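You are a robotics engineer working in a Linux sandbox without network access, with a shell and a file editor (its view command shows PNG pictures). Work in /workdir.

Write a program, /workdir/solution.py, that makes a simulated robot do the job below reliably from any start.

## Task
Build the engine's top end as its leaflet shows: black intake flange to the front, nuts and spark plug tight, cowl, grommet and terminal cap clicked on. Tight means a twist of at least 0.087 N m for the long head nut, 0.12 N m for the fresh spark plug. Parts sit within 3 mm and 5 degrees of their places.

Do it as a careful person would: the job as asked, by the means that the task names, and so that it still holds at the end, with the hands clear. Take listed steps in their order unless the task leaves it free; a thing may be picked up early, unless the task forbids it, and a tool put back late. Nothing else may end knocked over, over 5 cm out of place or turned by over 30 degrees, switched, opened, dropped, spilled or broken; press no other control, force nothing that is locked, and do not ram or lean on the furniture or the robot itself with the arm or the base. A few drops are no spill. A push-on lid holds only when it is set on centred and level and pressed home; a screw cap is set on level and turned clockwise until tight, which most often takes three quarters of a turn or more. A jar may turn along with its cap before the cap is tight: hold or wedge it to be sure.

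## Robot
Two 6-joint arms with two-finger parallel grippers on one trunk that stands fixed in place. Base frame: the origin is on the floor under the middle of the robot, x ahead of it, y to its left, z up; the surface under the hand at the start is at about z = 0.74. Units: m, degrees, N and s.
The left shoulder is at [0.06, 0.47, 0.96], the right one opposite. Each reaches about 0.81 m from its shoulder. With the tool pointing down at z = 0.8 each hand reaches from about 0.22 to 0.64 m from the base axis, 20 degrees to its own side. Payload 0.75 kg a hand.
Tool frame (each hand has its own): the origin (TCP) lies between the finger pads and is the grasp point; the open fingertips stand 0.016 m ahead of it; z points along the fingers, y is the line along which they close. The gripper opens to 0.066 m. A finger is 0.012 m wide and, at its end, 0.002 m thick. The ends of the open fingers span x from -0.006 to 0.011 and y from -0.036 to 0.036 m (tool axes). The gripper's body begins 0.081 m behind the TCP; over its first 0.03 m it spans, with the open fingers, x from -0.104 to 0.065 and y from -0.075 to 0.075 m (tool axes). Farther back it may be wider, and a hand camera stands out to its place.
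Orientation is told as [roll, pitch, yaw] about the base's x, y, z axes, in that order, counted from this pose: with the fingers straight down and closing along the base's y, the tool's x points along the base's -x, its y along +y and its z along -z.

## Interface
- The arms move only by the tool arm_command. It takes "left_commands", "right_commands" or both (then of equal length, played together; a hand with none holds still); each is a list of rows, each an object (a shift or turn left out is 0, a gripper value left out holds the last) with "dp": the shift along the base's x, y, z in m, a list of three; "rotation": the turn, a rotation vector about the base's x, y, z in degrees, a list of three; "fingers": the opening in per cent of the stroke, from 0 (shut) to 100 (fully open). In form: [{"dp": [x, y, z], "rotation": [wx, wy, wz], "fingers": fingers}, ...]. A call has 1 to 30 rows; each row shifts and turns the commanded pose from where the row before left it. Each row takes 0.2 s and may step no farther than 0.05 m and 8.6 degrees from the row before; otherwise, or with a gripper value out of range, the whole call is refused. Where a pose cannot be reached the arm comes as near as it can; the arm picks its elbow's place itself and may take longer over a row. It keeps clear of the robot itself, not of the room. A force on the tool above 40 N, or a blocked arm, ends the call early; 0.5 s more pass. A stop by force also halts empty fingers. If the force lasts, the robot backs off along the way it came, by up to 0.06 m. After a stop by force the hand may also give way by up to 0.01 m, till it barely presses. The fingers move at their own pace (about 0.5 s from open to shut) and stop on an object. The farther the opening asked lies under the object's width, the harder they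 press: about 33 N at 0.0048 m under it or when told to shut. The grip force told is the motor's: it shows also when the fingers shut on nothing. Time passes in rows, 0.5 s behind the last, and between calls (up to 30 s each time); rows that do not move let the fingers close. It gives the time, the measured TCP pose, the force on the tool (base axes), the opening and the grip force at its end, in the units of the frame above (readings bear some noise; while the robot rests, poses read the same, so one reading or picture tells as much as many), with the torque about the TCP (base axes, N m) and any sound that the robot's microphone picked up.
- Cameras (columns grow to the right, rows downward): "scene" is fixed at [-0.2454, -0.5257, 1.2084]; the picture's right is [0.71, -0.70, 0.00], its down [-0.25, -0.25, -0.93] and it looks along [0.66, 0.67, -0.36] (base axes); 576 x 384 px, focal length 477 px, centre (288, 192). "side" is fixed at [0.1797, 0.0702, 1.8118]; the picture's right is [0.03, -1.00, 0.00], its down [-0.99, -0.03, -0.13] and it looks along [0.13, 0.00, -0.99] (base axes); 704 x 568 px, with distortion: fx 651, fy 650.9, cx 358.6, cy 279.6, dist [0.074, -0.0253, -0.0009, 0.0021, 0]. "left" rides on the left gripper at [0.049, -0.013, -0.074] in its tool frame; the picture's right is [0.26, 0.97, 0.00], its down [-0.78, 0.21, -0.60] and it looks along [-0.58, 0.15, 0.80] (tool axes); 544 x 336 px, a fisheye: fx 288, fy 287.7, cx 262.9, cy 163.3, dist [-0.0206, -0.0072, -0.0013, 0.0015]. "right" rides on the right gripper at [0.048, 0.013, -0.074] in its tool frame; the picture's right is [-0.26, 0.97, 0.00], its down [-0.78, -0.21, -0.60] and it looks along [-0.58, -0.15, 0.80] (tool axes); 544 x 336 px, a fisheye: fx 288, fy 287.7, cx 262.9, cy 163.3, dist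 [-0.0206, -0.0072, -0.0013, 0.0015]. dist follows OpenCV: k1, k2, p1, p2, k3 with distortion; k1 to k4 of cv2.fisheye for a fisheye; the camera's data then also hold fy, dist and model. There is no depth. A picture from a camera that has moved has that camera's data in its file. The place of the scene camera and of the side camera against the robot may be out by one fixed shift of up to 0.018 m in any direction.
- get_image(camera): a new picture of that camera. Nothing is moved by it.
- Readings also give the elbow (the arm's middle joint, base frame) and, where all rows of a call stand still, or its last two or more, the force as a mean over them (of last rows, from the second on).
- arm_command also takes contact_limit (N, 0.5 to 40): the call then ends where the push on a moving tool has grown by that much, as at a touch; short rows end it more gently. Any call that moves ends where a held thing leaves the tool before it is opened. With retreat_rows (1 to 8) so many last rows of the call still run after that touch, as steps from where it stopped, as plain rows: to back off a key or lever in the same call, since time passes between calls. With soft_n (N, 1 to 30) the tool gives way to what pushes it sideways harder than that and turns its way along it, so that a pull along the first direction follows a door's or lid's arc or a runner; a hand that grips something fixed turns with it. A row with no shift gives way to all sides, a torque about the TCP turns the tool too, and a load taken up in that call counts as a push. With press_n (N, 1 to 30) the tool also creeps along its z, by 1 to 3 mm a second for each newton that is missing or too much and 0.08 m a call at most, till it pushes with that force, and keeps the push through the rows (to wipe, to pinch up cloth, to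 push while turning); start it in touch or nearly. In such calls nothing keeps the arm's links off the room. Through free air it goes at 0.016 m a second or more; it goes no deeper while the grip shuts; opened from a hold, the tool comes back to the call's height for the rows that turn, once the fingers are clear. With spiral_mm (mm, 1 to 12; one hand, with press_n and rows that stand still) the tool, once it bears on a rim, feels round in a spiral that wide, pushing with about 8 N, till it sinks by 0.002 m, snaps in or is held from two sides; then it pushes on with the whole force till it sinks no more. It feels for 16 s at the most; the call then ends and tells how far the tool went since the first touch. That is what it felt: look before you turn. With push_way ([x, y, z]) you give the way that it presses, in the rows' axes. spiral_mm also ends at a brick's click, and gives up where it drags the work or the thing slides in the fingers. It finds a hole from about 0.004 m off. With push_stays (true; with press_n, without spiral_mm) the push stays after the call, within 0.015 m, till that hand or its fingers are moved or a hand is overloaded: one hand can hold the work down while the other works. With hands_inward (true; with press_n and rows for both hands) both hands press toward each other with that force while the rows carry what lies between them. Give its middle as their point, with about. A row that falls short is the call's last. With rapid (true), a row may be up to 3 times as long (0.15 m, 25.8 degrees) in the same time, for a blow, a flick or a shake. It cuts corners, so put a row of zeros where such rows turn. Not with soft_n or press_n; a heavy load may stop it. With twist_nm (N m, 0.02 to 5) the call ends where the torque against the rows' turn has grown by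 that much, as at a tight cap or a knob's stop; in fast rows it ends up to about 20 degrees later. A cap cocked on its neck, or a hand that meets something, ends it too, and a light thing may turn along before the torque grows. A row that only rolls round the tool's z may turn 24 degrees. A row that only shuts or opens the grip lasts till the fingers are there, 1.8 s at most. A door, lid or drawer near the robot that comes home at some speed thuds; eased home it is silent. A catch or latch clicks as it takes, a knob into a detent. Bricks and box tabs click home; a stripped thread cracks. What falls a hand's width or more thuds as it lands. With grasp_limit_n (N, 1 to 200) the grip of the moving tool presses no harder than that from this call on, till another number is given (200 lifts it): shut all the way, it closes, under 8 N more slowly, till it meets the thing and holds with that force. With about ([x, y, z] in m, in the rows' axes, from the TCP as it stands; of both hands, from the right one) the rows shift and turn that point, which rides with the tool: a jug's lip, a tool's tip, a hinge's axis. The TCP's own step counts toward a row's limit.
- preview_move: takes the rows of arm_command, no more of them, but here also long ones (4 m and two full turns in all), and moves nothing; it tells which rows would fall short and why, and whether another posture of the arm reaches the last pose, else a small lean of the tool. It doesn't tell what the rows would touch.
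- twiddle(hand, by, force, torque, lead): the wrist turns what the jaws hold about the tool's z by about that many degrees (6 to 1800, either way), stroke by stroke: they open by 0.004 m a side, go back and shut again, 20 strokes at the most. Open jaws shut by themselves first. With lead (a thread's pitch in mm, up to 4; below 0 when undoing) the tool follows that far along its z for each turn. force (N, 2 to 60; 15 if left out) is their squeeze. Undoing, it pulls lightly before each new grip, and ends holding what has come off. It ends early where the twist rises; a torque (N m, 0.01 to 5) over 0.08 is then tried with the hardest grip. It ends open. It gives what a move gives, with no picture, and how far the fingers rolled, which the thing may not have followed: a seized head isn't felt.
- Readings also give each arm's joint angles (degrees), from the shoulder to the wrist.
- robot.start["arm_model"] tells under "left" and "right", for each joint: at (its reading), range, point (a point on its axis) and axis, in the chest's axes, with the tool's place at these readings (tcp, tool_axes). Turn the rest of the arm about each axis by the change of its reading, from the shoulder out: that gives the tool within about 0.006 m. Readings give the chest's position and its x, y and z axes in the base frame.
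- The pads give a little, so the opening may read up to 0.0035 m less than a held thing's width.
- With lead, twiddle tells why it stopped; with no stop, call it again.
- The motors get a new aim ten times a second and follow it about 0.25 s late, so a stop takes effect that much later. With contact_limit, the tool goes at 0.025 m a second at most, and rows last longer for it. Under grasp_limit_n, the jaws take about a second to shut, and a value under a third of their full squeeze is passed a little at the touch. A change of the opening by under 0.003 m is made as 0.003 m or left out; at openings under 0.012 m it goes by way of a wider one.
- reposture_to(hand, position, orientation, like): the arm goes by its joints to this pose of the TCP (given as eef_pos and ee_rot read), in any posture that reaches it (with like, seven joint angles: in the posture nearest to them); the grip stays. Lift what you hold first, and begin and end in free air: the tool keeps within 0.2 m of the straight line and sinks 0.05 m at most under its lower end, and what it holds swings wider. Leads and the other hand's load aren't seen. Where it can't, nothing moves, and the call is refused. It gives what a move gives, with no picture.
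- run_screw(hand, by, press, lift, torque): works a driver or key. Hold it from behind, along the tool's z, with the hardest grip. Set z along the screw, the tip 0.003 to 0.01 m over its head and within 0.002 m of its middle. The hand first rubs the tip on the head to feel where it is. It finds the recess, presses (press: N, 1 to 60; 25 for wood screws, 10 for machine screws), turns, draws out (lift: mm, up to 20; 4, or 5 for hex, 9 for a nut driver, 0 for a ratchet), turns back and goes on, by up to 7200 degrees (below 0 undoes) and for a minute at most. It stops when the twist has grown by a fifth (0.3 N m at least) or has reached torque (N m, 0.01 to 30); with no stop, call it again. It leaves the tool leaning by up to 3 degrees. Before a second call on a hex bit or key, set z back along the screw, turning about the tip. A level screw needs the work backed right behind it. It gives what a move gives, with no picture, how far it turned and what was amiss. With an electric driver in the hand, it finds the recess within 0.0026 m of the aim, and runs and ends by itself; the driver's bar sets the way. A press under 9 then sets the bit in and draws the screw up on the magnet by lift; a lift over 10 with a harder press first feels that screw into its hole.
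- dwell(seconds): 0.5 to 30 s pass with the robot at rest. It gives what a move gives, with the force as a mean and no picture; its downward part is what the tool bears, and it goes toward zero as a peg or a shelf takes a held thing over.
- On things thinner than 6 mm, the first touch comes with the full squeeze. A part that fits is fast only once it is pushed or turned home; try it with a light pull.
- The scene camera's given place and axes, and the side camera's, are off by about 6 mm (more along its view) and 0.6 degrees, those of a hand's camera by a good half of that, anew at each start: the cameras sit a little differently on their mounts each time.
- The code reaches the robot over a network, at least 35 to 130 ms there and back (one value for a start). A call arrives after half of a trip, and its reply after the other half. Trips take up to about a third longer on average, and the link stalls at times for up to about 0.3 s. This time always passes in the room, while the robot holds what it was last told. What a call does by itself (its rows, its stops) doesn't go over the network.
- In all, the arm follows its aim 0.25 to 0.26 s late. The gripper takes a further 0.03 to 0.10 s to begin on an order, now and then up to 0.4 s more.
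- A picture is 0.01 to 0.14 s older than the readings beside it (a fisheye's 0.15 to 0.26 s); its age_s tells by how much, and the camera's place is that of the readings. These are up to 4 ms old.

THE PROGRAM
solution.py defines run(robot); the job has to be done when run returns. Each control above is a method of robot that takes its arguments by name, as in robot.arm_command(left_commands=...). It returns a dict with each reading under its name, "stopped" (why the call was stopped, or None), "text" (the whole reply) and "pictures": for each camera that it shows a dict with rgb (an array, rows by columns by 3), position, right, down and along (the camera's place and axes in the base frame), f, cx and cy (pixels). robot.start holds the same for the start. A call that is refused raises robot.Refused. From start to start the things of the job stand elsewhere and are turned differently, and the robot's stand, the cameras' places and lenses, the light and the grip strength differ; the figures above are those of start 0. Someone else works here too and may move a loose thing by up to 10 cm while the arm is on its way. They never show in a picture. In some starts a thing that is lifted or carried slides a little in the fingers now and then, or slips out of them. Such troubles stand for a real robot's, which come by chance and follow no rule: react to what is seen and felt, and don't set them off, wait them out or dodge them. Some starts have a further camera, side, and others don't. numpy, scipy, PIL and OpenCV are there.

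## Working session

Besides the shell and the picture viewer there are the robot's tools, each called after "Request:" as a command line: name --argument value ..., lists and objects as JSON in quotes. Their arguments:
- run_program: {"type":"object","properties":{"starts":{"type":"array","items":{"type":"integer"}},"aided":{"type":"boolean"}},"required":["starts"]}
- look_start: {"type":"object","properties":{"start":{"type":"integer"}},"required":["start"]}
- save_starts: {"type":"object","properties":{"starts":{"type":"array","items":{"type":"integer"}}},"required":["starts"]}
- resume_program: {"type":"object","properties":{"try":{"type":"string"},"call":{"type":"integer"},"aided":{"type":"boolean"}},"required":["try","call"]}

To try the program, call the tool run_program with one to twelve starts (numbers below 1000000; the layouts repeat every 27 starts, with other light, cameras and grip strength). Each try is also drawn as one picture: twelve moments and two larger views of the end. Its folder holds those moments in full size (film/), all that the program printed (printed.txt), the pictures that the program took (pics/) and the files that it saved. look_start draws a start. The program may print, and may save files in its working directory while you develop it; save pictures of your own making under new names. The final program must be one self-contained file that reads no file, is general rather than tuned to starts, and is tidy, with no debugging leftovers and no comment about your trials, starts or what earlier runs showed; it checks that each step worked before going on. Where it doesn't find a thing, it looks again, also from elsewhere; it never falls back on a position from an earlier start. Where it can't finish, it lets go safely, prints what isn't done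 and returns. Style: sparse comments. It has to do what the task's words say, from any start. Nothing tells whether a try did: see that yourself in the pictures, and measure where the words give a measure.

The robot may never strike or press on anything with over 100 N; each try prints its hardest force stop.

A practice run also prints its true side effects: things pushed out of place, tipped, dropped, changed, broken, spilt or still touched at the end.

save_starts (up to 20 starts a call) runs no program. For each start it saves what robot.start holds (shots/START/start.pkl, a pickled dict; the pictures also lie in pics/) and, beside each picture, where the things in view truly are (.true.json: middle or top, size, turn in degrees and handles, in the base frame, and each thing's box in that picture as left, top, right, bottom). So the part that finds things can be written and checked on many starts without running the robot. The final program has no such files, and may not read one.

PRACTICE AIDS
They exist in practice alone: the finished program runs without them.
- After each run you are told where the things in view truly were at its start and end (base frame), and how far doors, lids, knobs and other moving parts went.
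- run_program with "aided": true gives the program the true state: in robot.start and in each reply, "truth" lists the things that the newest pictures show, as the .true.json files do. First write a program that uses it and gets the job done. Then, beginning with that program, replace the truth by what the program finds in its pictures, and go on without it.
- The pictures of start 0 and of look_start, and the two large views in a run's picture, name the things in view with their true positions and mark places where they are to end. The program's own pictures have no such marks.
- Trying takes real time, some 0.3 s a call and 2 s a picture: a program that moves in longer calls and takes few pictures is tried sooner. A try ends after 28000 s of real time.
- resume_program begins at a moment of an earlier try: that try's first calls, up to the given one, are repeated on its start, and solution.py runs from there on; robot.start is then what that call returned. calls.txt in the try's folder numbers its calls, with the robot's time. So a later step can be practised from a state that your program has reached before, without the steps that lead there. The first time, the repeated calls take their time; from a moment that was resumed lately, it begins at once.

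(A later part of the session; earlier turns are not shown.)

```bash
cd /workdir; cat w/src/m_hands.py w/src/n_run.py
```

```text
# ---------------------------------------------------------------- handling

def between_pads(shape, grip, gap):
    """Whether a shape that sat like this in the hand would touch the pads."""
    x, y, z = (carry(grip, shape.edges[:, :3]) - TIP).T
    return ((np.abs(y) > gap / 2 - 1.5) & (z < 0.5) & (x > 0.36 * z - 5.5) & (x < 5.5 - 0.2 * z)).any()


def swivels(part):
    """A held part's pose in the hand, and the poses that it may have turned to."""
    pivot = shift(*TIP - [0, 0, 3])
    tilts = pivot @ turn('y', sorted(range(-48, 49, 6), key=abs)) @ inverse(pivot)
    return np.concatenate([tilts @ part.local @ turn('z', yaw) for yaw in ((0, 30) if part.kind.period == 60 else (0,))])


def register(views, anchors, blockers, fingers=None):
    """Finds the hands of these views against the anchors. Barrel and head have some play on the studs while these show."""
    free = {view.hand: (view.hand.local, spread(0.25, 0.8)) for view in views}
    kinds = [getattr(body, 'kind', None) for body in anchors]
    if NUT not in kinds and len(views) > 1:
        free.update({body: (body.local, spread([0.01, 0.01, 0.3], [0.3, 0.3, 0.01])) for body, kind in zip(anchors, kinds) if kind in (BARREL, HEAD)})
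    pairs = [(view, body) for view in views for body in anchors] + [(view, fingers) for view in views[1:] if fingers]
    refine(pairs, free, blockers, (7, 5, 4, 3, 2, 1.5))
    return pairs, free


def measure(arm, watcher, anchors):
    """Finds the hand against the anchors, and the held part in the hand."""
    part, before, own = arm.held, arm.held.local, arm.look()
    views = [own] + ([watcher.look()] if watcher else [])
    part.parent, fingers = own.hand, Frame(np.eye(4), hand_shape(own.gap), own.hand)
    known, free = register(views, anchors, [fingers, part], fingers)
    pairs, loose, reach = [(view, part) for view in views], spread([2, 5, 2], [1.5, 0.7, 1.5]), 3 + part.kind.radius / 3
    search(part, views, anchors + [fingers], swivels(part), box_grid(reach / 14, reach, 0.8, reach), loose)
    free[part] = part.local, loose
    support = refine(known + pairs, free, [fingers], (2, 1.5, 1.5))[0]
    shot(views, [part, fingers] + anchors, part)
    log('measure', ' '.join('%.2f/%d' % support[k] for k in pairs), 'anchors', ' '.join('%.2f' % share({k: v for k, v in support.items() if k[0] is w and k[1] is not part} or {0: (0, 0)}) for w in views), 'hand', offset(own.hand.local, free[own.hand][0]).round(1), 'grip', offset(part.local, before).round(1), 'at', part.pose[:3, 3].round(1), 'lean %.1f gap %.1f' % (lean(part.pose), own.gap), 'F', arm.reading('force').round(), error_of(part))
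    part.parent = arm
    for view in views:
        view.arm.trust(view)
    if share({pair: support[pair] for pair in pairs}) < 0.7 * part.kind.sure:
        part.local = before
        raise Trouble(f'the {part.kind.name} does not show in the fingers')


def lift(arm, height):
    arm.steer(shift(z=height) @ arm.hand)


def release(arm):
    part = arm.held
    arm.relax()
    part.local, part.parent, arm.held = part.pose, None, None
    arm.fingers(arm.gap + 9)
    lift(arm, max(carry(part.pose, part.shape.corners)[:, 2].max() - carry(arm.hand, TIP)[2], 0) + 16)


def come_down(arm, T):
    for _ in range(4):
        arm.hover(shift(z=5) @ T, 0.8, tries=4)
        arm.step(T)
        miss = arm.miss(T)
        log('at grasp', miss.round(1), 'F', arm.reading('force').round())
        if norm(miss[:2]) < 1.3 and -2 < miss[2] < 1.2:
            break


def touch_down(arm, T):
    """Rests the fingertips on the surface at T."""
    depth = 1.8
    for _ in range(5):
        arm.hover(shift(z=3.5) @ T, 0.7, tries=3)
        arm.step(shift(z=-depth) @ T)
        miss = arm.miss(T)
        log('touch', miss.round(2), 'F', arm.reading('force').round())
        if miss[2] < 0.9 - depth:
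            depth += 0.8
        elif norm(miss[:2]) < 1.2:
            break


def pick(bench, arm, part, way, views):
    kind, relief = part.kind, bench.relief()
    grasp, width, pinch = kind.tools[way], kind.widths[way], kind.pinched[way]
    T = part.pose @ grasp
    rise = max(relief.reach_depth(arm, arm.calibration.joints(T), 6), carry(part.pose, part.shape.corners)[:, 2].max() - carry(T, TIP)[2]) + 12
    travel(arm, arm.reach(shift(z=rise) @ T), relief)
    view, around = arm.look(), neighbours(bench.bodies(), part.middle)
    fit(part, views + [view], around, spread(2, 1.5))
    part.settle()
    support, count = refine([(view, part)], {}, around, (1.5,))[0][view, part]
    log('last look %.2f/%d' % (support, count), offset(view.hand.local, arm.hand).round(1), error_of(part))
    if support < 0.6 * part.sure and count > 15 and not part.doubted:
        shot([view], [part], part)
        part.doubted = True
        raise Trouble(f'the {kind.name} seems to have moved')
    arm.trust(view)
    T = part.pose @ grasp
    arm.fingers(width + (5.5 if pinch else 8))
    arm.steer(shift(z=11) @ T)
    if pinch:
        touch_down(arm, T)
        arm.fingers(width - (3 if kind is WASHER else 1.6), 200)  # a limit would stall the fingers on the surface
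    else:
        come_down(arm, T)
        arm.fingers(width - 4 if kind is GROMMET else 0, kind.squeeze)
    log('gap %.1f for' % arm.gap, width, 'force', arm.reading('grip_force'), 'miss', arm.miss(T).round(1))
    if not width - 5 < arm.gap < width + 2 + 0.1 * width * (kind.period == 60):
        arm.fingers(width + 8)
        lift(arm, rise)
        raise Trouble(f'the fingers missed the {kind.name}')
    on_engine = part.foot > DECK - 10
    part.local = inverse(arm.hand) @ part.pose
    part.local[1, 3] = inverse(grasp)[1, 3]
    part.parent, part.doubted, arm.held, arm.held_gap = arm, False, part, arm.gap
    lift(arm, bench.relief().depth(part.pose[None, :3, 3], 30) + 12 if on_engine else rise + 8)


def set_down(bench, arm, goal, look=True):
    part, relief = arm.held, bench.relief()

    def lowest():
        T = goal @ inverse(part.local)
        fingers = carry(T, finger_skin(round(arm.gap) + 3, 4))
        return shift(z=max(relief.depth(fingers, 0), relief.arm_depth(arm, arm.joints(T)) - 2)) @ T
    travel(arm, arm.reach(shift(z=22) @ lowest()), relief)
    if look and part.kind is not WASHER:
        measure(arm, None, neighbours(bench.bodies(), goal[:3, 3], 110))
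    T = lowest()
    arm.hover(shift(z=5) @ T, 0.8, tries=4)
    arm.step(shift(z=-1) @ T)
    log('set down', offset(part.pose, goal).round(1), 'F', arm.reading('force').round())
    release(arm)
    part.local = shift(*(part.middle - carry(goal, [0, 0, part.kind.height / 2]))[:2]) @ goal


def watch(bench, arm, poses):
    """Puts the other arm where its camera has a good view of the held part as this arm brings it to these poses."""
    part, watcher, relief = arm.held, bench.rig.other(arm), bench.relief()
    target = carry(poses[0], [0, 0, min(part.kind.height / 2, 8)])
    views, grid = camera_poses(watcher, target, [170, 200, 240], np.arange(10, 61, 10),
                               heading(target - watcher.base[:3, 3]) + np.arange(-60, 61, 15), [-40, 0, 40])
    Q, hand = watcher.calibration.joints(views), poses[0] @ inverse(part.local)
    ok = np.flatnonzero(joint_margin(Q) > 4)
    for pose in poses:
        ok = ok[apart(watcher, Q[ok], arm, arm.calibration.joints(pose @ inverse(part.local))) > 15] if len(ok) else ok
    ok = ok[relief.reach_depth(watcher, Q[ok], 10) == 0] if len(ok) else ok
    if not len(ok):
        return None
    own = unit(target - carry(hand, arm.mount[:3, 3]))
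    blockers = [Frame(hand, hand_shape(arm.gap))] + bench.stack()
    points = carry(poses[0], part.shape.edges[::len(part.shape.edges) // 60 + 1, :3])
    cost = {}
    for i in ok:
        if tuple(grid[i, :3]) not in cost:
            eye = carry(views[i], watcher.mount[:3, 3])
            cost[tuple(grid[i, :3])] = (100 * np.any([hidden(body, points, eye) for body in blockers], 0).mean()
                                        + 40 * (unit(target - eye) @ own) ** 2 + 0.15 * grid[i, 0] + 0.4 * abs(grid[i, 1] - 28))
    for i in sorted(ok, key=lambda i: cost[tuple(grid[i, :3])] + 0.1 * abs(grid[i, 3]))[:12:2]:
        if route(watcher, Q[i], relief)[1] < 3:
            log('watch', grid[i].round(), round(cost[tuple(grid[i, :3])]))
            travel(watcher, Q[i], relief)
            return watcher
    return None


def swing(arm, pose, tool, start, end):
    """Joint readings that carry the tool clockwise round a part's axis, from one angle to another."""
    angles = np.linspace(start, end, int(abs(end - start) / 7.6) + 2)[1:]
    path = arm.joints(pose @ turn('z', -angles) @ tool)
    if joint_margin(path).min() < -4:
        raise Trouble(f'the {arm.side} arm cannot turn that far')
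    return list(path)


def has_entered(part, seat, top):
    depth, aside, slant = top - part.foot, norm((part.pose - seat.pose)[:2, 3]), lean(part.pose)
    room = top - seat.z - seat.drop
    if part.kind is WASHER:
        return depth > 1.6 + 0.08 * slant and aside < 2 and slant < 20
    if room < 4:
        return depth > room - 2.3 and aside < 1.8 and slant < 7
    return depth > 2 and aside < 2.5 and slant < 7


def lower(bench, arm, seat, goal):
    """Brings the held part over its seat and threads it down to where it can be let go. Gives the arm that watched."""
    part, stack, end = arm.held, bench.stack(), seat.z + seat.drop

    def at(z, aside=(0, 0)):
        return shift(*aside, z - goal[2, 3]) @ goal

    def descend(z):
        for stop in np.linspace(part.foot, z, max(int((part.foot - z + 28) / 30), 0) + 1)[1:]:
            arm.steer(at(stop) @ inverse(part.local))
            measure(arm, watcher, stack)
            if part.foot > stop + 5:
                raise Trouble(f'the {part.kind.name} sticks on its way down')

    grip = part.local
    travel(arm, arm.reach(at(seat.clear + 16) @ inverse(grip)), bench.relief())
    watcher = watch(bench, arm, [at(seat.gates[0][0] + 8), at(seat.clear + 16), goal] + [goal @ turn('z', -60)] * bool(seat.lead))
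    measure(arm, watcher, stack)
    for top, bottom in seat.gates:
        descend(top + 9)
        for k in range(8):
            if lean(inverse(grip) @ part.local) > 22:
                raise Trouble(f'the {part.kind.name} has turned in the fingers')
            aside = 0.35 * np.sqrt(k) * np.array([np.cos(2.4 * k), np.sin(2.4 * k)])
            (arm.hover if top == seat.gates[0][0] else arm.step)(at(top + 3.5, aside) @ inverse(part.local))
            log('hover', offset(part.pose, at(top)).round(1))
            arm.step(at(bottom, aside) @ inverse(part.local))
            if seat.lead:
                arm.follow(swing(arm, at(bottom + 1), inverse(part.local), 0, 60))
            measure(arm, watcher, stack)
            if has_entered(part, seat, top):
                break
            lift(arm, top + 6 - part.foot)
        else:
            raise Trouble(f'the {part.kind.name} does not go on')
    if not seat.lead:
        descend(end)
    return watcher


def find_on_seat(seat, views, stack):
    """Finds the seat's part on or just over its seat. Gives the share of its edges that show."""
    part = seat.part
    register(views, [body for body in stack if body is not part], [part])
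    level = seat.pose @ turn('z', heading(part.pose[:, 0]))
    guesses = [level, part.pose]
    if seat.lead:
        guesses += list(level @ turn('z', np.array([15, 30, 45])))
    if part.kind is WASHER:
        guesses += [level @ turn('z', way) @ turn('y', angle) @ turn('z', -way) for angle in (18, 33) for way in range(0, 360, 45)]
        stack = stack + [Frame(seat.pose, Shape(rod(4.4, -0.5, 2.1)))]
    grid = box_grid(0.4, 1.2, 1.2, seat.drop / 2 + 1.5) + [0, 0, seat.drop / 2 + 1]
    return search(part, views, stack, guesses, grid, spread([4, 4, 5] if part.kind is WASHER else [1.5, 1.5, 5], 1))


def best_tool(bench, part, place, tools, widths, costs, stroke=False):
    """The arm, the turn about a place and the tool that suit best for working on a mounted part."""
    relief, options = bench.relief([part]), []
    for arm in bench.rig.arms:
        cost = effort(arm, place @ EVERY_15[:, None] @ tools, widths, 30, relief, relief) + costs
        cost = over_a_stroke(cost) if stroke else cost
        options.append((cost.min(), arm, *np.unravel_index(cost.argmin(), cost.shape)))
    cost, arm, i, way = min(options, key=lambda option: option[0])
    log('best tool', arm.side, round(cost), 'yaw', 15 * i, 'tilt %.0f' % lean(tools[way] @ DOWN))
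    if np.isinf(cost):
        raise Trouble(f'no arm can work on the {part.kind.name}')
    return arm, EVERY_15[i], way


def approach(bench, arm, T):
    """Brings the empty hand over T and finds it there against the engine."""
    bench.park(bench.rig.other(arm))
    arm.fingers(WIDE)
    relief = bench.relief()
    travel(arm, arm.reach(shift(z=relief.reach_depth(arm, arm.calibration.joints(T), 6) + 14) @ T), relief)
    view = arm.look()
    before = view.hand.local
    bench.learn(view)
    log('approach', offset(view.hand.local, before).round(1))


def tighten(bench, seat):
    """Runs a nut or plug down in strokes of a sixth of a turn. Once it is tight, the fingers ride up on its corners."""
    part, kind = seat.part, seat.kind
    flats = kind.widths[0]
    ways = kind.widths == flats
    z, tools = min(part.foot, seat.z + seat.drop), kind.tools[ways]
    arm, yaw, way = best_tool(bench, part, seat.pose, tools, kind.widths[ways] + 2, kind.costs[ways], stroke=True)
    tool, opening = tools[way], flats + 9.5

    def place():
        return shift(z=z - seat.z) @ seat.pose @ yaw
    begin = (heading(yaw[:, 0]) - heading(part.pose[:, 0])) % 60
    approach(bench, arm, place() @ turn('z', -begin) @ tool)
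    arm.fingers(opening)
    arm.steer(place() @ turn('z', -begin) @ tool)
    arm.follow([0] + swing(arm, place(), tool, begin, 60) + [opening] + swing(arm, place(), tool, 60, 0), grasp_limit_n=12)
    narrowest, stalls, gaps = flats - 0.3, 0, [0]
    for stroke in range(int(6 * seat.drop / seat.lead) + 30):
        if norm(arm.miss(place() @ tool)) > 1.2:
            arm.step(place() @ tool)
        pause = 53 if stroke % 2 else 23
        arm.follow([0] + swing(arm, place(), tool, 0, pause), grasp_limit_n=FIRM[kind] if stalls else 12)
        gaps.append(arm.gap)
        arm.follow(swing(arm, place(), tool, pause, 60) + [opening] + swing(arm, place(), tool, 60, 0))
        stalls = stalls + 1 if max(gaps[-2:]) > narrowest + 0.055 * flats else 0
        narrowest, z = min(narrowest, gaps[-1]), max(z - seat.lead / 6, seat.z)
        if stalls == 5 or gaps[-1] < flats - 3:
            break
    log('strokes', len(gaps), ' '.join('%.1f' % g for g in gaps))
    lift(arm, kind.height + 10)
    part.local = place()
    return stalls == 5


def press_home(bench, seat, limit):
    """Presses on the top of a part with both fingertips."""
    part, gap = seat.part, PRESS_GAP[seat.kind]
    corner, tilts = TIP + [4.7, 0, 0], np.arange(12, 61, 6)
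    tools = tool_pose((0, 0, part.kind.height), 0, tilts) @ shift(*-corner)
    place = shift(*part.pose[:3, 3])
    arm, yaw, way = best_tool(bench, part, place, tools, np.full(len(tools), gap - 7), 0.5 * tilts)
    T = place @ yaw @ tools[way]
    approach(bench, arm, T)
    arm.fingers(gap)
    arm.steer(shift(z=11) @ T)
    arm.hover(shift(z=5) @ T)
    arm.step(shift(z=-1) @ T)
    for _ in range(16):
        force, miss = arm.reading('force'), carry(arm.hand, corner) - carry(T, corner)
        log('press', miss.round(1), force.round(), bench.rig.clicks)
        if force[2] > (20 if bench.rig.clicks > seat.clicks else limit) or miss[2] < -9 or not arm.shove(corner, np.r_[0.4 * force[:2], -3.5]):
            break
    arm.relax()
    lift(arm, 30)


FIRM = {NUT: 26, PLUG: 20}
PRESS_GAP = {COWL: 30.7, GROMMET: 27.5, CAP: 3.0}


# ---------------------------------------------------------------- the job

class Job:
    TRIES = 14

    def __init__(self, robot):
        self.rig = Rig(robot)
        self.bench, self.seats = Bench(self.rig), seats()

    def get_ready(self):
        for arm in self.rig.arms:
            arm.move(arm.parked)
        for arm in self.rig.arms:
            if not (any(fit_fingers(arm) for _ in range(3)) and find_engine(arm, self.bench.engine) and calibrate(arm, self.bench.engine)):
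                raise Trouble(f'the {arm.side} camera could not find the engine')
            self.bench.park(arm)
        self.bench.survey(Bench.WHOLE)

    def deliver(self, seat):
        """Takes a part one leg of its way: to a place for a new grip, or to its seat."""
        bench, kind = self.bench, seat.kind
        planners = [Planner(bench, part, seat) for part in bench.find(kind)]
        if not planners:
            raise Missing(f'the {kind.name} cannot be found')
        planner = min(planners, key=lambda p: min(p.at_rest(arm).min() for arm in self.rig.arms) - 100 * p.part.staged)
        part, looked = planner.part, {}
        cost, arm, way, twin, stage = planner.first_leg()
        while arm not in looked:
            looked[arm] = bench.examine(arm, part)
            cost, arm, way, twin, stage = planner.first_leg()
        if np.isinf(cost):
            raise Trouble(f'no arm can take the {kind.name}')
        bench.park(self.rig.other(arm))
        part.local = part.local @ twin
        pick(bench, arm, part, way, looked[arm])
        grip = inverse(part.local)[None], kind.widths[[way]]
        if stage is not None:
            set_down(bench, arm, stage[planner.at_stage(arm, stage, *grip).argmin()])
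            part.staged = True
            return
        poses, cost = planner.at_seat(arm, *grip)
        watcher = lower(bench, arm, seat, poses[cost.argmin()])
        release(arm)
        seat.part, part.mounted = part, True
        arm.fingers(WIDE)
        self.check(seat, [arm.look()] + ([watcher.look()] if watcher else []))

    def close_looks(self, seat):
        """A picture of the seat from each arm."""
        views, relief = [], self.bench.relief()
        for arm in self.rig.arms:
            self.bench.park(self.rig.other(arm))
            arm.fingers(WIDE)
            views.append(self.bench.vantage(arm, seat.pose[:3, 3] + [0, 0, 5], 130 + seat.kind.radius, 35, 0, relief))
        return [view for view in views if view]

    def check(self, seat, views=()):
        """Gives the height of the seat's part over it. Where it is not on its seat, it counts as loose again or as lost."""
        part, kind, stack = seat.part, seat.kind, self.bench.stack()
        support = find_on_seat(seat, views, stack) if views else 0
        if support < 0.9 * kind.sure or not seat.is_met():
            log('doubt %.2f' % support, (part.pose - seat.pose)[:3, 3].round(1), round(lean(part.pose)))
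            views = list(views) + self.close_looks(seat)
            support = find_on_seat(seat, views, stack)
        shot(views, stack, part)
        miss = (part.pose - seat.pose)[:3, 3]
        log('check', kind.name, '%.2f' % support, miss.round(1), 'lean %.1f yaw %.0f' % (lean(part.pose), heading(part.pose[:, 0])), error_of(part))
        seen = support > 0.63 * kind.sure
        if not (seen and seat.is_met()):
            seat.part, part.mounted = None, False
            if not seen:
                self.bench.forget(part)
            raise Trouble(f'the {kind.name} is not on its seat')
        aside = miss[:2] * (kind not in (WASHER, NUT))
        part.local = shift(*aside, miss[2] * (miss[2] > 2.2 and kind.height > 3)) @ seat.pose @ turn('z', heading(part.pose[:, 0]))
        return miss[2]

    def secure(self, seat):
        """Tightens the seat's part or clicks it on, where it needs that. True once it holds."""
        if seat.lead:
            tight = tighten(self.bench, seat)
            return self.check(seat) < 2.2 and tight
        if seat.kind in PRESS_GAP:
            for limit in 27, 34:
                press_home(self.bench, seat, limit)
                if self.rig.clicks > seat.clicks:
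                    break
            self.check(seat)
            if self.rig.clicks == seat.clicks:
                seat.part.mounted, seat.part = False, None
                return False
        return True

    def free_hands(self, seat):
        """After trouble: sets down what is still held, or writes it off as lost."""
        for arm in self.rig.arms:
            part = arm.held
            if part and not arm.slipped:
                if norm(part.pose[:2, 3]) < 50:
                    lift(arm, max(seat.clear + 14 - part.foot, 5))
                planner, grip = Planner(self.bench, part, seat), (inverse(part.local)[None], np.array([arm.gap]))
                poses = np.concatenate(list(planner.stages()) or [part.pose[None]])
                cost = planner.at_stage(arm, poses, *grip)[:, 0] + 0.02 * norm(poses[:, :2, 3] - part.pose[:2, 3])
                set_down(self.bench, arm, poses[cost.argmin()], look=False)
            elif part:
                part.local, part.parent, arm.held, arm.slipped = part.pose, None, None, False
                arm.fingers(arm.held_gap + 8)
                lift(arm, 30)
                if norm((part.pose - seat.pose)[:2, 3]) < 8:
                    part.local = shift(z=seat.drop) @ seat.pose @ turn('z', heading(part.pose[:, 0]))
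                    seat.part, part.mounted = part, True
                    self.check(seat)
                else:
                    self.bench.forget(part)
            elif depth := self.bench.relief().reach_depth(arm, arm.q, 2):
                arm.fingers(arm.gap + 4)
                lift(arm, min(depth, 60) + 10)

    def mount(self, seat):
        below = [s.part for s in self.seats if s.done and s.kind is CENTRED_ON.get(seat.kind)]
        if below:
            seat.pose[:2, 3] = below[0].pose[:2, 3]
        for _ in range(self.TRIES):
            try:
                self.free_hands(seat)
                if seat.part is None:
                    seat.clicks = self.rig.clicks
                    self.deliver(seat)
                if seat.part and self.secure(seat):
                    seat.done = True
                    return
            except Missing:
                raise
            except Trouble as trouble:
                log('TROUBLE', trouble)
                print(f'Trying again: {trouble}.')
        raise Trouble(f'the {seat.kind.name} could not be fitted')

    def stand_clear(self):
        seat = next((seat for seat in self.seats if not seat.done), self.seats[-1])
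        for step in [lambda: self.free_hands(seat)] * 2 + [lambda arm=arm: self.bench.park(arm) for arm in self.rig.arms]:
            try:
                step()
            except Trouble as trouble:
                print(f'While standing clear: {trouble}.')


CENTRED_ON = {PLUG: HEAD, COWL: HEAD, GROMMET: COWL, CAP: PLUG}


def run(robot):
    job = Job(robot)
    try:
        job.get_ready()
        for seat in job.seats:
            job.mount(seat)
    except Trouble as trouble:
        print(f'Stopped: {trouble}.')
    job.stand_clear()
    left = [seat.kind.name for seat in job.seats if not seat.done]
    print('Not done: ' + ', '.join(left) + '.' if left else 'The top end is built.')
```

```bash
cd /workdir; cat w/src/c_parts.py w/src/j_bench.py w/src/k_plan.py
```

```text
# ---------------------------------------------------------------- the hand and the engine

LENS_RIM = 1.02
TIP = np.array([3.0, 0.0, 16.75])
WIDE = 66.0


def finger_solids(gap, show=''):
    """Each finger is a wedge under a thick root; its pad leans in toward the tip."""
    out = []
    for s in (1, -1):
        def section(x0, x1, y0, y1):
            return rectangle(x1 - x0, y1 - y0, x=(x0 + x1) / 2, y=s * (gap + y0 + y1) / 2)
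        waist = section(-23.6, 15.2, 5.3, 25.2)
        out.append(Solid(waist, -52, 0, section(-4.75, 4.7, 0.1, 2.8), show=show, place=shift(*TIP)))
        out.append(Solid(section(-31, 27, 7, 30), -72, -52, waist, show='', place=shift(*TIP)))
    return out


def finger_lines(gap):
    """The edges of the fingers that their own camera sees."""
    def pad(x, slope, back):
        return [x + slope * back, gap / 2 + 0.07 + 0.101 * back, -back]

    def flank(back):
        return [4.69 + 0.2026 * back, gap / 2 + 2.79 + 0.431 * back, -back]
    lines = [(pad(-4.76, -0.362, 2), pad(-4.76, -0.362, 58), 22), (flank(2), flank(50), 22),
             (pad(-2.8, 0, 0), pad(2.7, 0, 0), 8), (pad(6.1, 0, 71.8), pad(17.1, 0, 71.8), 6),
             (pad(-4.91, 0.2026, 28), pad(-4.91, 0.2026, 58), 10), (pad(5.36, -0.364, 28), pad(5.36, -0.364, 50), 8)]
    return Wires([(TIP + np.multiply(a, [1, s, 1]), TIP + np.multiply(b, [1, s, 1]), n) for a, b, n in lines for s in (1, -1)])


STUDS = 20.0 * np.array([(1, 1), (-1, 1), (-1, -1), (1, -1)])
DECK, PISTON_TOP, STUD_TOP = 81.85, 109.95, 156.9
CRANK = shift(z=46) @ turn('y', 90)
CRANKCASE = Shape(
    Solid(rectangle(111.3, 131.4, x=9.8), 0.7, 5, pitch=4),
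    Solid(rectangle(56.4, 60.4, 6), DECK - 8, DECK, holes=[(0, 0, 18.45)], show='thc'),
    Solid(rectangle(62, 62), 5, DECK - 6, show=''),
    Solid(rectangle(44, 96), 5, 14, show=''),
    rod(16.78, DECK - 8, PISTON_TOP, show='tsc'),
    rod(42, 28, 61, place=CRANK, show=''), rod(18, -44, -28, place=CRANK, show=''), rod(7, -60, -44, place=CRANK, show=''),
    *[rod(2.57, DECK, STUD_TOP - 1.4, x=x, y=y, show='s', pitch=2.5) for x, y in STUDS],
    *[rod(2.75, STUD_TOP - 1.4, STUD_TOP, 1.6, x=x, y=y, pitch=0.4) for x, y in STUDS],
    *[rod(4.75, 5, 9.7, x=9.8 + 46.15 * a, y=56 * b, pitch=4) for a in (1, -1) for b in (1, -1)])


# ---------------------------------------------------------------- the parts

def tool_pose(point, azimuth, tilt, roll=0.0):
    """The tool at a point, leaning by tilt from straight down so that it points along the azimuth."""
    return shift(*point) @ turn('z', azimuth) @ turn('y', -np.asarray(tilt)) @ turn('z', roll) @ DOWN


def grips(point, width, azimuths=(0,), bite=5.0, tilts=range(-60, 61, 6), dislike=0, asides=(0,)):
    """Ways to hold a part at a point that lies bite behind the fingertips: pose of the tool, width, cost, and False for no pinch."""
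    return [(tool_pose(point, azimuth, tilt) @ shift(*[aside, 0, bite] - TIP), width,
             dislike + 4 * abs(aside) + abs(tilt) * (0.3 if tilt > 0 else 0.45), False)
            for aside in asides for azimuth in azimuths for tilt in tilts]


def pinches(width, azimuth, dislike):
    """Ways to take a thin part off a surface, with the fingertips' lower corner on that surface."""
    out = []
    for side in 1, -1:
        for tilt, inset in (0, 3.7), (0, 2.2), (6, 0.5), (12, 0), (18, 0), (26, -0.5), (34, -0.5):
            tool = tool_pose((-side * inset, 0, 0.4), 0, side * tilt) @ shift(*-TIP - [side * 4.7, 0, 0])
            out.append((turn('z', azimuth) @ tool, width, dislike + 1.5 * tilt + 5 * (3.7 - inset), True))
    return out


def stud_holes(radius):
    return [(x, y, radius) for x, y in STUDS]


class Kind:
    """A sort of thing, in a frame at the middle of its foot.

    It looks the same when turned by period (0: round) or, if it flips, upside down. It may stand at any of the levels,
    or lie with its axis at the height lies, or after a fall at one of the slants. sure is the share of its edges that has to show.
    """

    def __init__(self, name, period, *solids, tint, sure, count=1, squeeze=200, ways=(), flips=False, lies=None, levels=(0,), slants=()):
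        self.name, self.period, self.squeeze, self.flips, self.lies = name, period, squeeze, flips, lies
        self.tint, self.sure, self.count = np.array(tint), sure, count
        self.shape = Shape(*solids)
        self.height, self.radius = float(self.shape.corners[:, 2].max()), float(norm(self.shape.corners[:, :2]).max())
        if ways:
            self.tools, self.widths, self.costs, self.pinched = map(np.array, zip(*ways))
        self.turns = turn('z', np.arange(0, 360, period or 15))
        self.twins = EVERY_15 if period == 60 else self.turns  # the jaws turn a hexagon to their own yaw
        if flips:
            self.twins = np.r_[self.twins, shift(z=self.height) @ turn('x', 180) @ self.twins]
        yaws = np.arange(0, period or 1, min(20, 300 / self.radius))
        self.rests = [shift(z=z) @ turn('z', yaw) for z in levels for yaw in yaws]
        if lies:
            self.rests += [self.lying(yaw) for yaw in range(0, 180 if flips else 360, 12)]
        self.falls = []
        for T in (turn('z', yaw) @ turn('y', slant) @ turn('z', 30) @ shift(z=-self.height / 2) for slant in slants for yaw in range(0, 360, 12)):
            self.falls.append(shift(z=-carry(T, self.shape.corners)[:, 2].min()) @ T)

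    def lying(self, yaw):
        return shift(z=self.lies) @ turn('z', yaw) @ turn('y', 90) @ turn('z', 30) @ shift(z=-self.height / 2)


STEEP = range(-138, 139, 6)
FLAT = range(30, 61, 6)
RIB = 15.0
BORE = [(0, 0, 17.13)] + stud_holes(3.47)
INTAKE = shift(z=24) @ turn('y', -90)

BASE_GASKET = Kind(
    'base gasket', 180,
    Solid(rectangle(55.8, 59.8, 6), 0, 1.5, holes=[(0, 0, 19.1)] + stud_holes(3.75)),
    ways=grips((0, 0, 0.7), 60, bite=8, dislike=4) + grips((0, 0, 0.7), 56, [90], 8) + grips((0, -15, 0.7), 56, [90], 8, FLAT, 20)
    + pinches(60, 0, 30) + pinches(56, 90, 30),
    squeeze=6, levels=(0, RIB), tint=(0, -0.5, -0.1), sure=0.6)
BARREL = Kind(
    'barrel', 360,
    Solid(rectangle(58.1, 64, 7.5), 1.9, 47.8, holes=BORE, show='tbsc'),
    Solid(rectangle(53.8, 53.8, 5.9), 47.8, 48, holes=BORE, show='thc'),
    Solid(rectangle(21.6, 27.3, 3), 29, 34.2, place=INTAKE, show='ts'), rod(5.5, 34.2, 34.3, place=INTAKE, show='t'),
    ways=grips((0, 0, 42), 58, [90, 270], 4) + grips((0, 24, 41), 16, [0, 180], 6, dislike=15)
    + grips((0, -24, 41), 16, [0, 180], 6, dislike=15),
    tint=(-0.15, -0.03, 0.09), sure=0.52)
COPPER_GASKET = Kind(
    'copper gasket', 180,
    Solid(rectangle(53.9, 53.9, 6), 0, 1, holes=[(0, 0, 17.6)] + stud_holes(3.75)),
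    ways=grips((0, 0, 0.5), 54, [0, 90], 8) + pinches(54, 0, 30) + pinches(54, 90, 30),
    squeeze=6, levels=(0, RIB), tint=(-0.2, 0.25, -0.17), sure=0.6)
HEAD = Kind(
    'head', 180,
    Solid(rectangle(58, 64, 7.2), 2.2, 13.8, holes=stud_holes(3.62), show='tbshc'), Solid(rectangle(54, 54, 6), 0, 2.2, show=''),
    rod(11.3, 13.8, 27.2, show='ts'), rod(8, 27.2, 27.25, holes=[(0, 0, 7.07)], show='hc'),
    ways=grips((0, 0, 22.5), 22, range(0, 180, 15), 4), tint=(-0.15, -0.04, 0.11), sure=0.5)
WASHER = Kind(
    'washer', 0,
    rod(6.95, 0, 1.6, holes=[(0, 0, 3.46)], show='tbhc', pitch=1),
    ways=grips((0, 0, 0.8), 14, bite=3.3, asides=(0, -2, 2)) + pinches(14, 0, 15),
    count=4, squeeze=12, flips=True, levels=(0, 6, RIB), tint=(0, -0.03, 0.13), sure=0.62)
WASHER.rests += [shift(z=z) @ turn('z', yaw) @ turn('x', slant) for z, slant in ((9.6, 31), (11, 45)) for yaw in range(0, 360, 90)]
NUT = Kind(
    'nut', 60,
    Solid(polygon(10, 6), 0, 16, holes=[(0, 0, 2.97)], show='tbshc', pitch=1),
    ways=grips((0, 0, 11), 10, bite=3, tilts=STEEP) + grips((0, 0, 10), 10, bite=1, tilts=STEEP, dislike=6),
    count=4, flips=True, lies=5.0, tint=(-0.25, 0.08, -0.35), sure=0.4)
PLUG = Kind(
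    'spark plug', 60,
    rod(6.65, 0, 7.85, show='bs'), rod(8.95, 7.85, 11.9, show='bs'), Solid(polygon(18.9, 6), 11.9, 19, show='tbsc'),
    rod(7.35, 19, 25.8, 5.3, show='s'), rod(5.3, 25.8, 36.9, show='ts'), rod(2.85, 39, 45.1, show='ts'),
    ways=grips((0, 0, 16.5), 19, bite=3, tilts=STEEP) + grips((0, 0, 32), 10.6, bite=4, tilts=STEEP, dislike=25),
    lies=9.5, levels=(0, 4.7), slants=(55, 74, 104, 118), tint=(-0.1, 0, 0.07), sure=0.44)
COWL = Kind(
    'cowl', 180,
    Solid(rectangle(64.8, 70.9, 9.1), 0, 32.7, holes=[(0, 0, 14.7)], show='tbs'), rod(18.8, 32.7, 43, holes=[(0, 0, 14.7)], show='tshc'),
    *[Solid(rectangle(43.5, 3, y=y), 32.6, 32.7, show='t') for y in (-30.1, -24.05, 24.05, 30.1)],
    ways=grips((0, 0, 39.5), 37.6, range(0, 180, 15), 3), tint=(-0.9, 0.84, 0.2), sure=0.5)
GROMMET = Kind(
    'grommet', 0,
    rod(20.9, 6.6, 13.4, holes=[(0, 0, 11.7)], show='tbs'), rod(20.9, 13.4, 15, 18.3, holes=[(0, 0, 11.7)], show='th'),
    rod(14.5, 0, 6.6, holes=[(0, 0, 11.8)], show='bsh'),
    ways=grips((0, 0, 11), 41.8, bite=2.5) + grips((-11, 0, 11), 39, bite=2.5, tilts=FLAT, dislike=20)
    + grips((0, 16.3, 11), 9.2, bite=2.5, dislike=25) + grips((0, -16.3, 11), 9.2, bite=2.5, dislike=25),
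    squeeze=10, tint=(-1.05, 0, 0.08), sure=0.55)
CAP = Kind(
    'terminal cap', 0,
    rod(8.7, 0, 30, show='bs'), rod(8.7, 30, 32.5, 6.4, show='tbs'), rod(8, 0, 0.1, holes=[(0, 0, 6)], show='hc'),
    ways=grips((0, 0, 23), 17.4, bite=4, tilts=STEEP), lies=8.7, tint=(-0.45, 0.42, -0.45), sure=0.6)

RACK_RIBS, RAIL_RIBS = (-66, -22, 22, 66), (-60, -30, 30, 60)
RACK = Kind(
    'washer rack', 180,
    Solid(rectangle(24, 160), 0, 6, show='tsc'), *[Solid(rectangle(24, 8.4, y=y), 6, RIB, show='tsc') for y in RACK_RIBS],
    tint=(-0.2, 0.1, -0.09), sure=0.46)
RAILS = Kind(
    'gasket rails', 180,
    Solid(rectangle(40, 160), 0, 6, show='tsc'), *[Solid(rectangle(40, 8, y=y), 6, RIB, show='tsc') for y in RAIL_RIBS],
    tint=(-0.2, 0.1, -0.12), sure=0.36)
BLOCK = Kind('plug block', 90, Solid(rectangle(34, 34), 0, 15.6, show='tbsc'), tint=(-0.4, 0.13, -0.14), sure=0.55)

KINDS = BARREL, COWL, BASE_GASKET, COPPER_GASKET, HEAD, GROMMET, RAILS, RACK, BLOCK, CAP, PLUG, NUT, WASHER
SHARES_GROUND = {RAILS: (BASE_GASKET, COPPER_GASKET), BASE_GASKET: (RAILS,), COPPER_GASKET: (RAILS,), PLUG: (BLOCK,), WASHER: (RACK, RAILS)}


class Part(Frame):
    def __init__(self, kind, pose):
        super().__init__(pose, kind.shape)
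        self.kind, self.mounted, self.staged, self.doubted = kind, False, False, False

    @property
    def middle(self):
        return carry(self.pose, [0, 0, self.kind.height / 2])

    @property
    def foot(self):
        return self.pose[2, 3]

    @property
    def sure(self):
        """A washer that leans is dull and shows less."""
        return self.kind.sure * (0.7 if self.kind is WASHER and abs(self.pose[2, 2]) < 0.92 else 1)

    def settle(self):
        """Takes a resting part as level where its lean is too small to be real."""
        axis, middle = self.pose[:3, 2] * np.sign(self.pose[2, 2]), self.middle
        if norm(axis[:2]) * max(self.kind.radius, self.kind.height) < 1.3:
            self.local = nudged(self.local, np.r_[np.degrees(np.cross(axis, [0, 0, 1])), 0, 0, 0])
            self.local = shift(*middle - self.middle) @ self.local


class Seat:
    """Where a part goes. On the way down it has to pass gates, each from an upper height of its foot to a lower."""

    def __init__(self, kind, z, gates, clear=STUD_TOP, xy=(0, 0), drop=0.0, lead=None):
        self.kind, self.pose, self.gates, self.clear, self.drop, self.lead = kind, shift(*xy, z), gates, clear, drop, lead
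        self.z, self.part, self.done, self.clicks = z, None, False, 0

    def is_met(self):
        """Whether its part is on it, or hangs where the next part or a turn will bring it down."""
        miss = (self.part.pose - self.pose)[:3, 3]
        slant = 42 if self.kind is WASHER else 25 if self.kind.height < 3 else 7
        return norm(miss[:2]) < 3 and miss[2] < self.drop + 2.5 and lean(self.part.pose) < slant


def seats():
    head, plate, plug_top = DECK + 50.5, DECK + 64.5, 198.0
    crosswise = STUDS[[0, 2, 1, 3]]
    return [Seat(BASE_GASKET, DECK, [(STUD_TOP, 150)], drop=15),
            Seat(BARREL, DECK + 1.5, [(STUD_TOP, 148), (PISTON_TOP, 103)]),
            Seat(COPPER_GASKET, DECK + 49.5, [(STUD_TOP, 149)], drop=10),
            Seat(HEAD, head, [(STUD_TOP, 149)]),
            *[Seat(WASHER, plate, [(STUD_TOP, 152.8)], xy=xy, drop=7.3) for xy in crosswise],
            *[Seat(NUT, plate + 1.6, [(STUD_TOP, 152)], xy=xy, drop=6.4, lead=1.0) for xy in crosswise],
            Seat(PLUG, 152.8, [(161.7, 155)], clear=165, drop=5, lead=1.25),
            Seat(COWL, 136.2, [(146.5, 141)], clear=plug_top, drop=1),
            Seat(GROMMET, 174, [(179.2, 176)], clear=plug_top, drop=2),
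            Seat(CAP, 182, [(190.5, 184.5)], clear=plug_top, drop=1.7)]


# ---------------------------------------------------------------- the table

class Bench:
    """What is known of the table, and the looks that keep it known."""
    WHOLE = [(x, y) for ys in ((80, 210, 340), (-40, -150, -260)) for i, x in enumerate((-160, -30, 100)) for y in ys[::(-1) ** i]]

    def __init__(self, rig):
        self.rig, self.engine, self.things = rig, Frame(np.eye(4), CRANKCASE), []
        self.unknown, self.unseen = np.ones((2,) + GROUND.shape[:2], bool)
        self.last_seen = {}
        x = np.arange(Relief.SIZE[0]) + Relief.CORNER[0]
        self.floor = np.tile(np.clip(2.3 * (x[:, None] - 140), 70, 280), Relief.SIZE[1]).astype(np.float32)

    def bodies(self, without=()):
        return [self.engine] + [p for p in self.things if p.parent is None and p not in without]

    def stack(self):
        return [self.engine] + [p for p in self.things if p.mounted]

    def loose(self, *kinds):
        return [p for p in self.things if p.kind in kinds and not p.mounted]

    def relief(self, without=()):
        return Relief(self.bodies(without), self.floor)

    def forget(self, part):
        self.last_seen[part.kind] = part.middle[:2]
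        self.things.remove(part)

    def park(self, arm):
        if not arm.is_parked:
            travel(arm, arm.parked, self.relief())

    def vantage(self, arm, target, distance, elevation, azimuth, relief):
        """Takes the best picture of the target that the arm can, the azimuth counted from its own side."""
        azimuth += heading(target - arm.base[:3, 3])
        poses, grid = camera_poses(arm, target, distance + np.array([0, 20, 45, 80, 130]), np.arange(20, 91, 5),
                                   azimuth + np.arange(-45, 46, 15), [0])
        Q = arm.calibration.joints(poses)
        cost = norm((grid - [distance, elevation, azimuth, 0]) / [2, 1, 1.5, 1]) + 999 * (joint_margin(Q) < 4)
        best = np.argsort(cost)[:min(150, (cost < 999).sum())]
        if len(best):
            best = best[(relief.reach_depth(arm, Q[best], 8) == 0) & (apart(arm, Q[best], self.rig.other(arm)) > 20)]
        for i in best[:40]:
            eye = carry(poses[i], arm.mount[:3, 3])
            if norm(target[:2]) < 50 or not any(hidden(body, target[None], eye).any() for body in self.stack()):
                travel(arm, Q[i], relief)
                return arm.look()
        return None

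    def learn(self, view):
        """Improves an arm's calibration by a view that shows enough of the engine."""
        stack, hand = self.stack(), view.hand.local
        if sum(len(view.outline(body, stack)) for body in stack) > 120:
            support, information = fit_view(view, stack, reach=8)
            if support > 0.6:
                view.arm.calibration.learn(view.q, view.hand.local, information)
                view.arm.trust(view)
                return True
        view.hand.local = hand
        return False

    def survey(self, spots, distance=280, lost=None):
        """Looks down on these spots and takes in what stands round them."""
        views, relief = [], self.relief()
        for arm in self.rig.arms:
            mine = [spot for spot in spots if (spot[1] > 20) == (arm.side == 'left')]
            if mine:
                self.park(self.rig.other(arm))
                arm.fingers(WIDE)
            for i, spot in enumerate(mine):
                view = self.vantage(arm, np.r_[spot, 0.0], distance, 85, 30 * (-1) ** i, relief)
                if view:
                    self.learn(view)
                    views.append(view)
        for view in views:
            view.hand.local = view.arm.calibration.hand(view.q)
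        self.take_in(views, np.min([norm(GROUND - spot) for spot in spots], 0) < 0.5 * distance, lost)

    def take_in(self, views, area, lost=None):
        seen, taken = footprints(views)
        self.unknown = np.where(seen & (area | self.unseen), taken, self.unknown) & ~covered([self.engine], 6)
        self.unseen &= ~seen
        ground = taken & area & on_table(self.unknown)
        for kind in KINDS:
            missing = kind.count - sum(p.kind is kind for p in self.things)
            if missing:
                below = self.loose(*SHARES_GROUND.get(kind, ()))
                free = (ground | covered(below) & area) & ~covered(self.bodies(below), 4)
                surface = Relief(below, np.full(Relief.SIZE, -0.01, np.float32))

                def allowed(part):
                    return ((kind.radius > 15 or free[cell(part.middle)]) and (kind is not WASHER or rests_on(part, surface))
                            and has_its_colour(part, nearest_views(views, part.middle, 3)))
                found = detect(kind, placements(kind, kind.rests + kind.falls * (kind is lost), free), views, self.bodies(), allowed, missing)
                log('found', kind.name, [(round(s, 2), np.round(p.middle), round(lean(p.pose))) for s, p in found])
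                for _, thing in found:
                    if kind in (RAILS, RACK, BLOCK):
                        thing.local = shift(*thing.pose[:2, 3]) @ turn('z', heading(thing.pose[:, 0]))
                    self.things.append(thing)
        self.unknown = without_shadows(self.unknown, covered(self.bodies(), 8))
        self.floor = clutter_heights(self.unknown, self.rig.left.base[0, 3] + 116)

    def searches(self, kind):
        """Ever more thorough sets of spots to look at, each with the distance to look from."""
        if kind in self.last_seen:
            yield self.last_seen.pop(kind) + 60 * np.array([(-1, -1), (-1, 1), (1, 1), (1, -1)]), 260
        for holder in self.loose(*SHARES_GROUND.get(kind, ())[:1]):
            yield carry(holder.pose, [(0, y * holder.kind.radius, 0) for y in np.linspace(-0.8, 0.8, 4)])[:, :2], 170
        yield self.WHOLE, 280
        count, _, stats, middles = cv2.connectedComponentsWithStats(opened(self.unknown, 2).astype(np.uint8))
        spots = [Relief.CORNER + CELL * middles[i, ::-1] for i in range(1, count) if 15 < stats[i, cv2.CC_STAT_AREA] < 2500]
        for spot in sorted(spots, key=norm)[:8]:
            yield spot + 12 * np.array([(-1, 0), (0, 1), (1, 0)]), 170
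        yield np.add(self.WHOLE, 45), 240

    def find(self, kind):
        """The loose parts of a kind, searched for where none is known."""
        for spots, distance in () if self.loose(kind) else self.searches(kind):
            self.survey(spots, distance, kind)
            if self.loose(kind):
                break
        return self.loose(kind)

    def examine(self, arm, part):
        """Takes close looks at a resting part and finds its pose anew."""
        kind, relief = part.kind, self.relief()
        self.park(self.rig.other(arm))
        arm.fingers(WIDE)
        views = [self.vantage(arm, part.middle, 135 + kind.radius, *way, relief) for way in ((55, 40), (80, -20))]
        views = [view for view in views if view]
        poses = [part.pose] + [shift(*part.middle[:2]) @ rest for rest in kind.rests + kind.falls * bool(lean(part.pose) > 20)]
        surface = Relief(self.bodies([part]), np.full(Relief.SIZE, -0.01, np.float32))
        found = detect(kind, poses, views, self.bodies([part]), lambda p: kind is not WASHER or rests_on(p, surface))
        log('examine', kind.name, arm.side, [(round(s, 2), p.middle - part.middle, round(lean(p.pose))) for s, p in found], error_of(found and found[0][1] or part))
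        if not found:
            shot(views, [part], part)
            self.forget(part)
            raise Trouble(f'the {kind.name} is no longer where it was')
        part.local = found[0][1].local
        fit(part, views, neighbours(self.bodies(), part.middle), spread(3, [2, 2, 1]))
        part.settle()
        shot(views, [part], part)
        for rack in self.loose(RACK) if kind is WASHER else ():
            part.local = part.local @ turn('z', heading(carry(inverse(part.pose), part.pose[:3, 3] + rack.pose[:3, 0])))
        if kind is BARREL:
            self.find_intake(arm, part, views, relief)
        return views

    def find_intake(self, arm, barrel, views, relief):
        evidence = intake_evidence(barrel, views, self.bodies())
        for side in 0, 180, 35, 215, -35, 145:
            azimuth = wrapped(heading(barrel.pose[:, 0]) + side - heading(barrel.middle - arm.base[:3, 3]))
            if abs(evidence) < 0.25 and abs(azimuth) < 115:
                view = self.vantage(arm, barrel.middle, 180, 40, azimuth, relief)
                evidence += intake_evidence(barrel, [view] if view else [], self.bodies())
        log('intake', evidence)
        if evidence < 0:
            barrel.local = barrel.local @ turn('z', 180)


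# ---------------------------------------------------------------- choosing grips

def effort(arm, tools, widths, rise, near, far):
    """The cost of having the tool at each of these poses, and of lifting it from there.

    The fingers must not reach into the relief near and should keep some way from the relief far.
    """
    Q = arm.calibration.joints(tools)
    margin = np.minimum(joint_margin(Q), joint_margin(arm.calibration.joints(shift(z=rise) @ tools)))
    cost = np.maximum(12 - margin, 0) ** 1.5 * 0.6 + np.maximum(np.abs(Q[..., 3]) - 45, 0) * 0.1 + np.abs(Q[..., 5]) * 0.02
    cost = np.where((margin > 0) & (tools[..., 2, 2] < -0.2), cost, np.inf)
    for width in np.unique(widths):
        at = np.isfinite(cost) & (widths == width)
        if at.any():
            points = carry(tools[at], finger_skin(min(round(width) + 7, WIDE), 4))
            shut = carry(tools[at], finger_skin(round(width) + 3, 4))
            struck = np.maximum(near.depth(points, 0), far.depth(shut, 0)) + near.depth(carry(tools[at], PALM), 4)
            cost[at] += (struck * (15 + 3 * struck) + 2 * far.depth(points, 2) + 0.6 * far.depth(points, 6)
                         + 12 * np.sqrt(near.arm_depth(arm, Q[at])) + 2 * np.sqrt(near.arm_depth(arm, Q[at], 10)))
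    return cost


def over_a_stroke(cost):
    """For costs at turns of 15 degrees: the worst on the way from each to 60 degrees clockwise of it."""
    return np.max([np.roll(cost, k, 0) for k in range(5)], 0)


class Planner:
    """Finds the cheapest way to bring a part to its seat, at once or by setting it down for a new grip."""
    REGRIP = 35

    def __init__(self, bench, part, seat):
        self.bench, self.part, self.seat, self.kind = bench, part, seat, part.kind
        self.clear = bench.relief([part])

    def at_seat(self, arm, tools, widths):
        """The poses that the seat allows, and the cost of each with each of these grips."""
        seat, bench = self.seat, self.bench
        pose = shift(z=seat.drop) @ seat.pose
        poses = pose @ (EVERY_15 if seat.lead else self.kind.turns)
        near = Relief(bench.bodies([self.part]) + [Part(self.kind, pose)] * (self.kind.radius > 15), bench.floor)
        far = self.clear if self.kind.radius < 15 else bench.relief([self.part] + bench.stack())
        cost = 1.5 * effort(arm, poses[:, None] @ tools, widths, seat.clear + 16 - pose[2, 3], near, far)
        return poses, over_a_stroke(cost) if seat.lead else cost

    def at_rest(self, arm):
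        kind = self.kind
        near = self.bench.relief() if kind.radius > 15 else self.clear
        askew = (kind.period == 60) * (wrapped(heading(kind.twins[:, None, :, 0]), 60) / 8) ** 2
        tools = (self.part.pose @ kind.twins)[:, None] @ kind.tools
        return effort(arm, tools, kind.widths, 40, near, self.clear) + kind.costs + askew + self.crowding(tools)

    def crowding(self, tools):
        """The cost of the fingers' coming near a rib as they shut on a washer. The relief is too coarse for that."""
        cost = 0
        for holder in self.bench.loose(RACK, RAILS) if self.kind is WASHER else ():
            points = carry(inverse(holder.pose) @ tools, np.r_[finger_ridges(12.6), finger_ridges(19.5)])
            for rib in holder.shape.solids[1:]:
                if norm(points.reshape(-1, 3).mean(0) - rib.middle) < 40:
                    cost = cost + 8 * np.maximum(2.2 - (points @ rib.normals.T - rib.levels).max(-1).min(-1), 0) ** 3
        return cost

    def stages(self):
        """Places to set the part down, each as the poses that come to the same."""
        kind, bench = self.kind, self.bench
        if kind.height < 3:
            ribs = {RACK: RACK_RIBS, RAILS: RAIL_RIBS} if kind is WASHER else {RAILS: (-45, 45)}
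            others = [p for p in bench.things if p is not self.part and p.kind not in (RACK, RAILS)]
            for pose in (holder.pose @ shift(0, y, RIB) for holder in bench.loose(*ribs) for y in ribs[holder.kind]):
                if all(norm(p.middle - pose[:3, 3]) > p.kind.radius + kind.radius + 6 for p in others):
                    yield shift(*pose[:3, 3]) @ turn('z', heading(pose[:, 0])) @ kind.turns
            if kind is COPPER_GASKET:
                return
        room = cv2.distanceTransform((self.clear.heights < 1).astype(np.uint8), cv2.DIST_L2, 3)
        for x, y in np.ndindex(5, 10):
            points = square_grid(24, 8).reshape(-1, 2).astype(int) + (55 * x - 150, 60 * y - 260)
            gaps = room[tuple((points - Relief.CORNER).T)]
            if gaps.max() > max(kind.radius + 14, 38):
                spot = shift(*points[np.minimum(gaps, kind.radius + 50).argmax()])
                yaws = range(0, 360, 45) if kind is BARREL else (0, 30) if kind.period == 60 else (0, 45, 90, 135) if kind is BASE_GASKET else (0,)
                yield from (spot @ turn('z', yaw) @ kind.turns for yaw in yaws)
                if lean(self.part.pose) > 45 and kind.lies:
                    yield from (spot @ kind.lying(yaw) @ kind.turns for yaw in range(0, 360, 60))

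    def at_stage(self, arm, poses, tools, widths):
        return effort(arm, poses[:, None] @ tools, widths, 30, self.clear, self.clear) + self.crowding(poses[:, None] @ tools)

    def first_leg(self):
        """The cost of the whole way, and for its first leg the arm, the grip, the part's twin and the stage, if any."""
        arms, kind = self.bench.rig.arms, self.kind
        start = np.array([self.at_rest(arm) for arm in arms])
        end = np.array([self.at_seat(arm, kind.tools, kind.widths)[1].min(0) for arm in arms]) + 60 * kind.pinched
        options = [(start.min(1) + end, None)]
        if options[0][0].min() > self.REGRIP + 15:
            for poses in self.stages():
                down = up = np.array([self.at_stage(arm, poses, kind.tools, kind.widths).min(0) for arm in arms])
                if kind.height < 3:
                    down = np.minimum(up, [self.at_stage(arm, shift(z=10) @ poses, kind.tools, kind.widths).min(0) + 25 for arm in arms])
                options.append((start.min(1) + down + (up + kind.costs + end).min() + self.REGRIP, poses))
        cost, stage = min(options, key=lambda option: option[0].min())
        side, way = np.unravel_index(cost.argmin(), cost.shape)
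        log('plan', kind.name, arms[side].side, 'cost %.0f direct %.0f' % (cost.min(), options[0][0].min()), 'pick %.0f' % start[side, :, way].min(), 'way', way, 'w', kind.widths[way], 'end %.0f' % end.min(), 'tilt %.0f' % lean(kind.tools[way] @ DOWN), '' if stage is None else 'stage %s lean %.0f' % (stage[0, :3, 3].round(), lean(stage[0])))
        return cost.min(), arms[side], way, kind.twins[start[side, :, way].argmin()], stage
```

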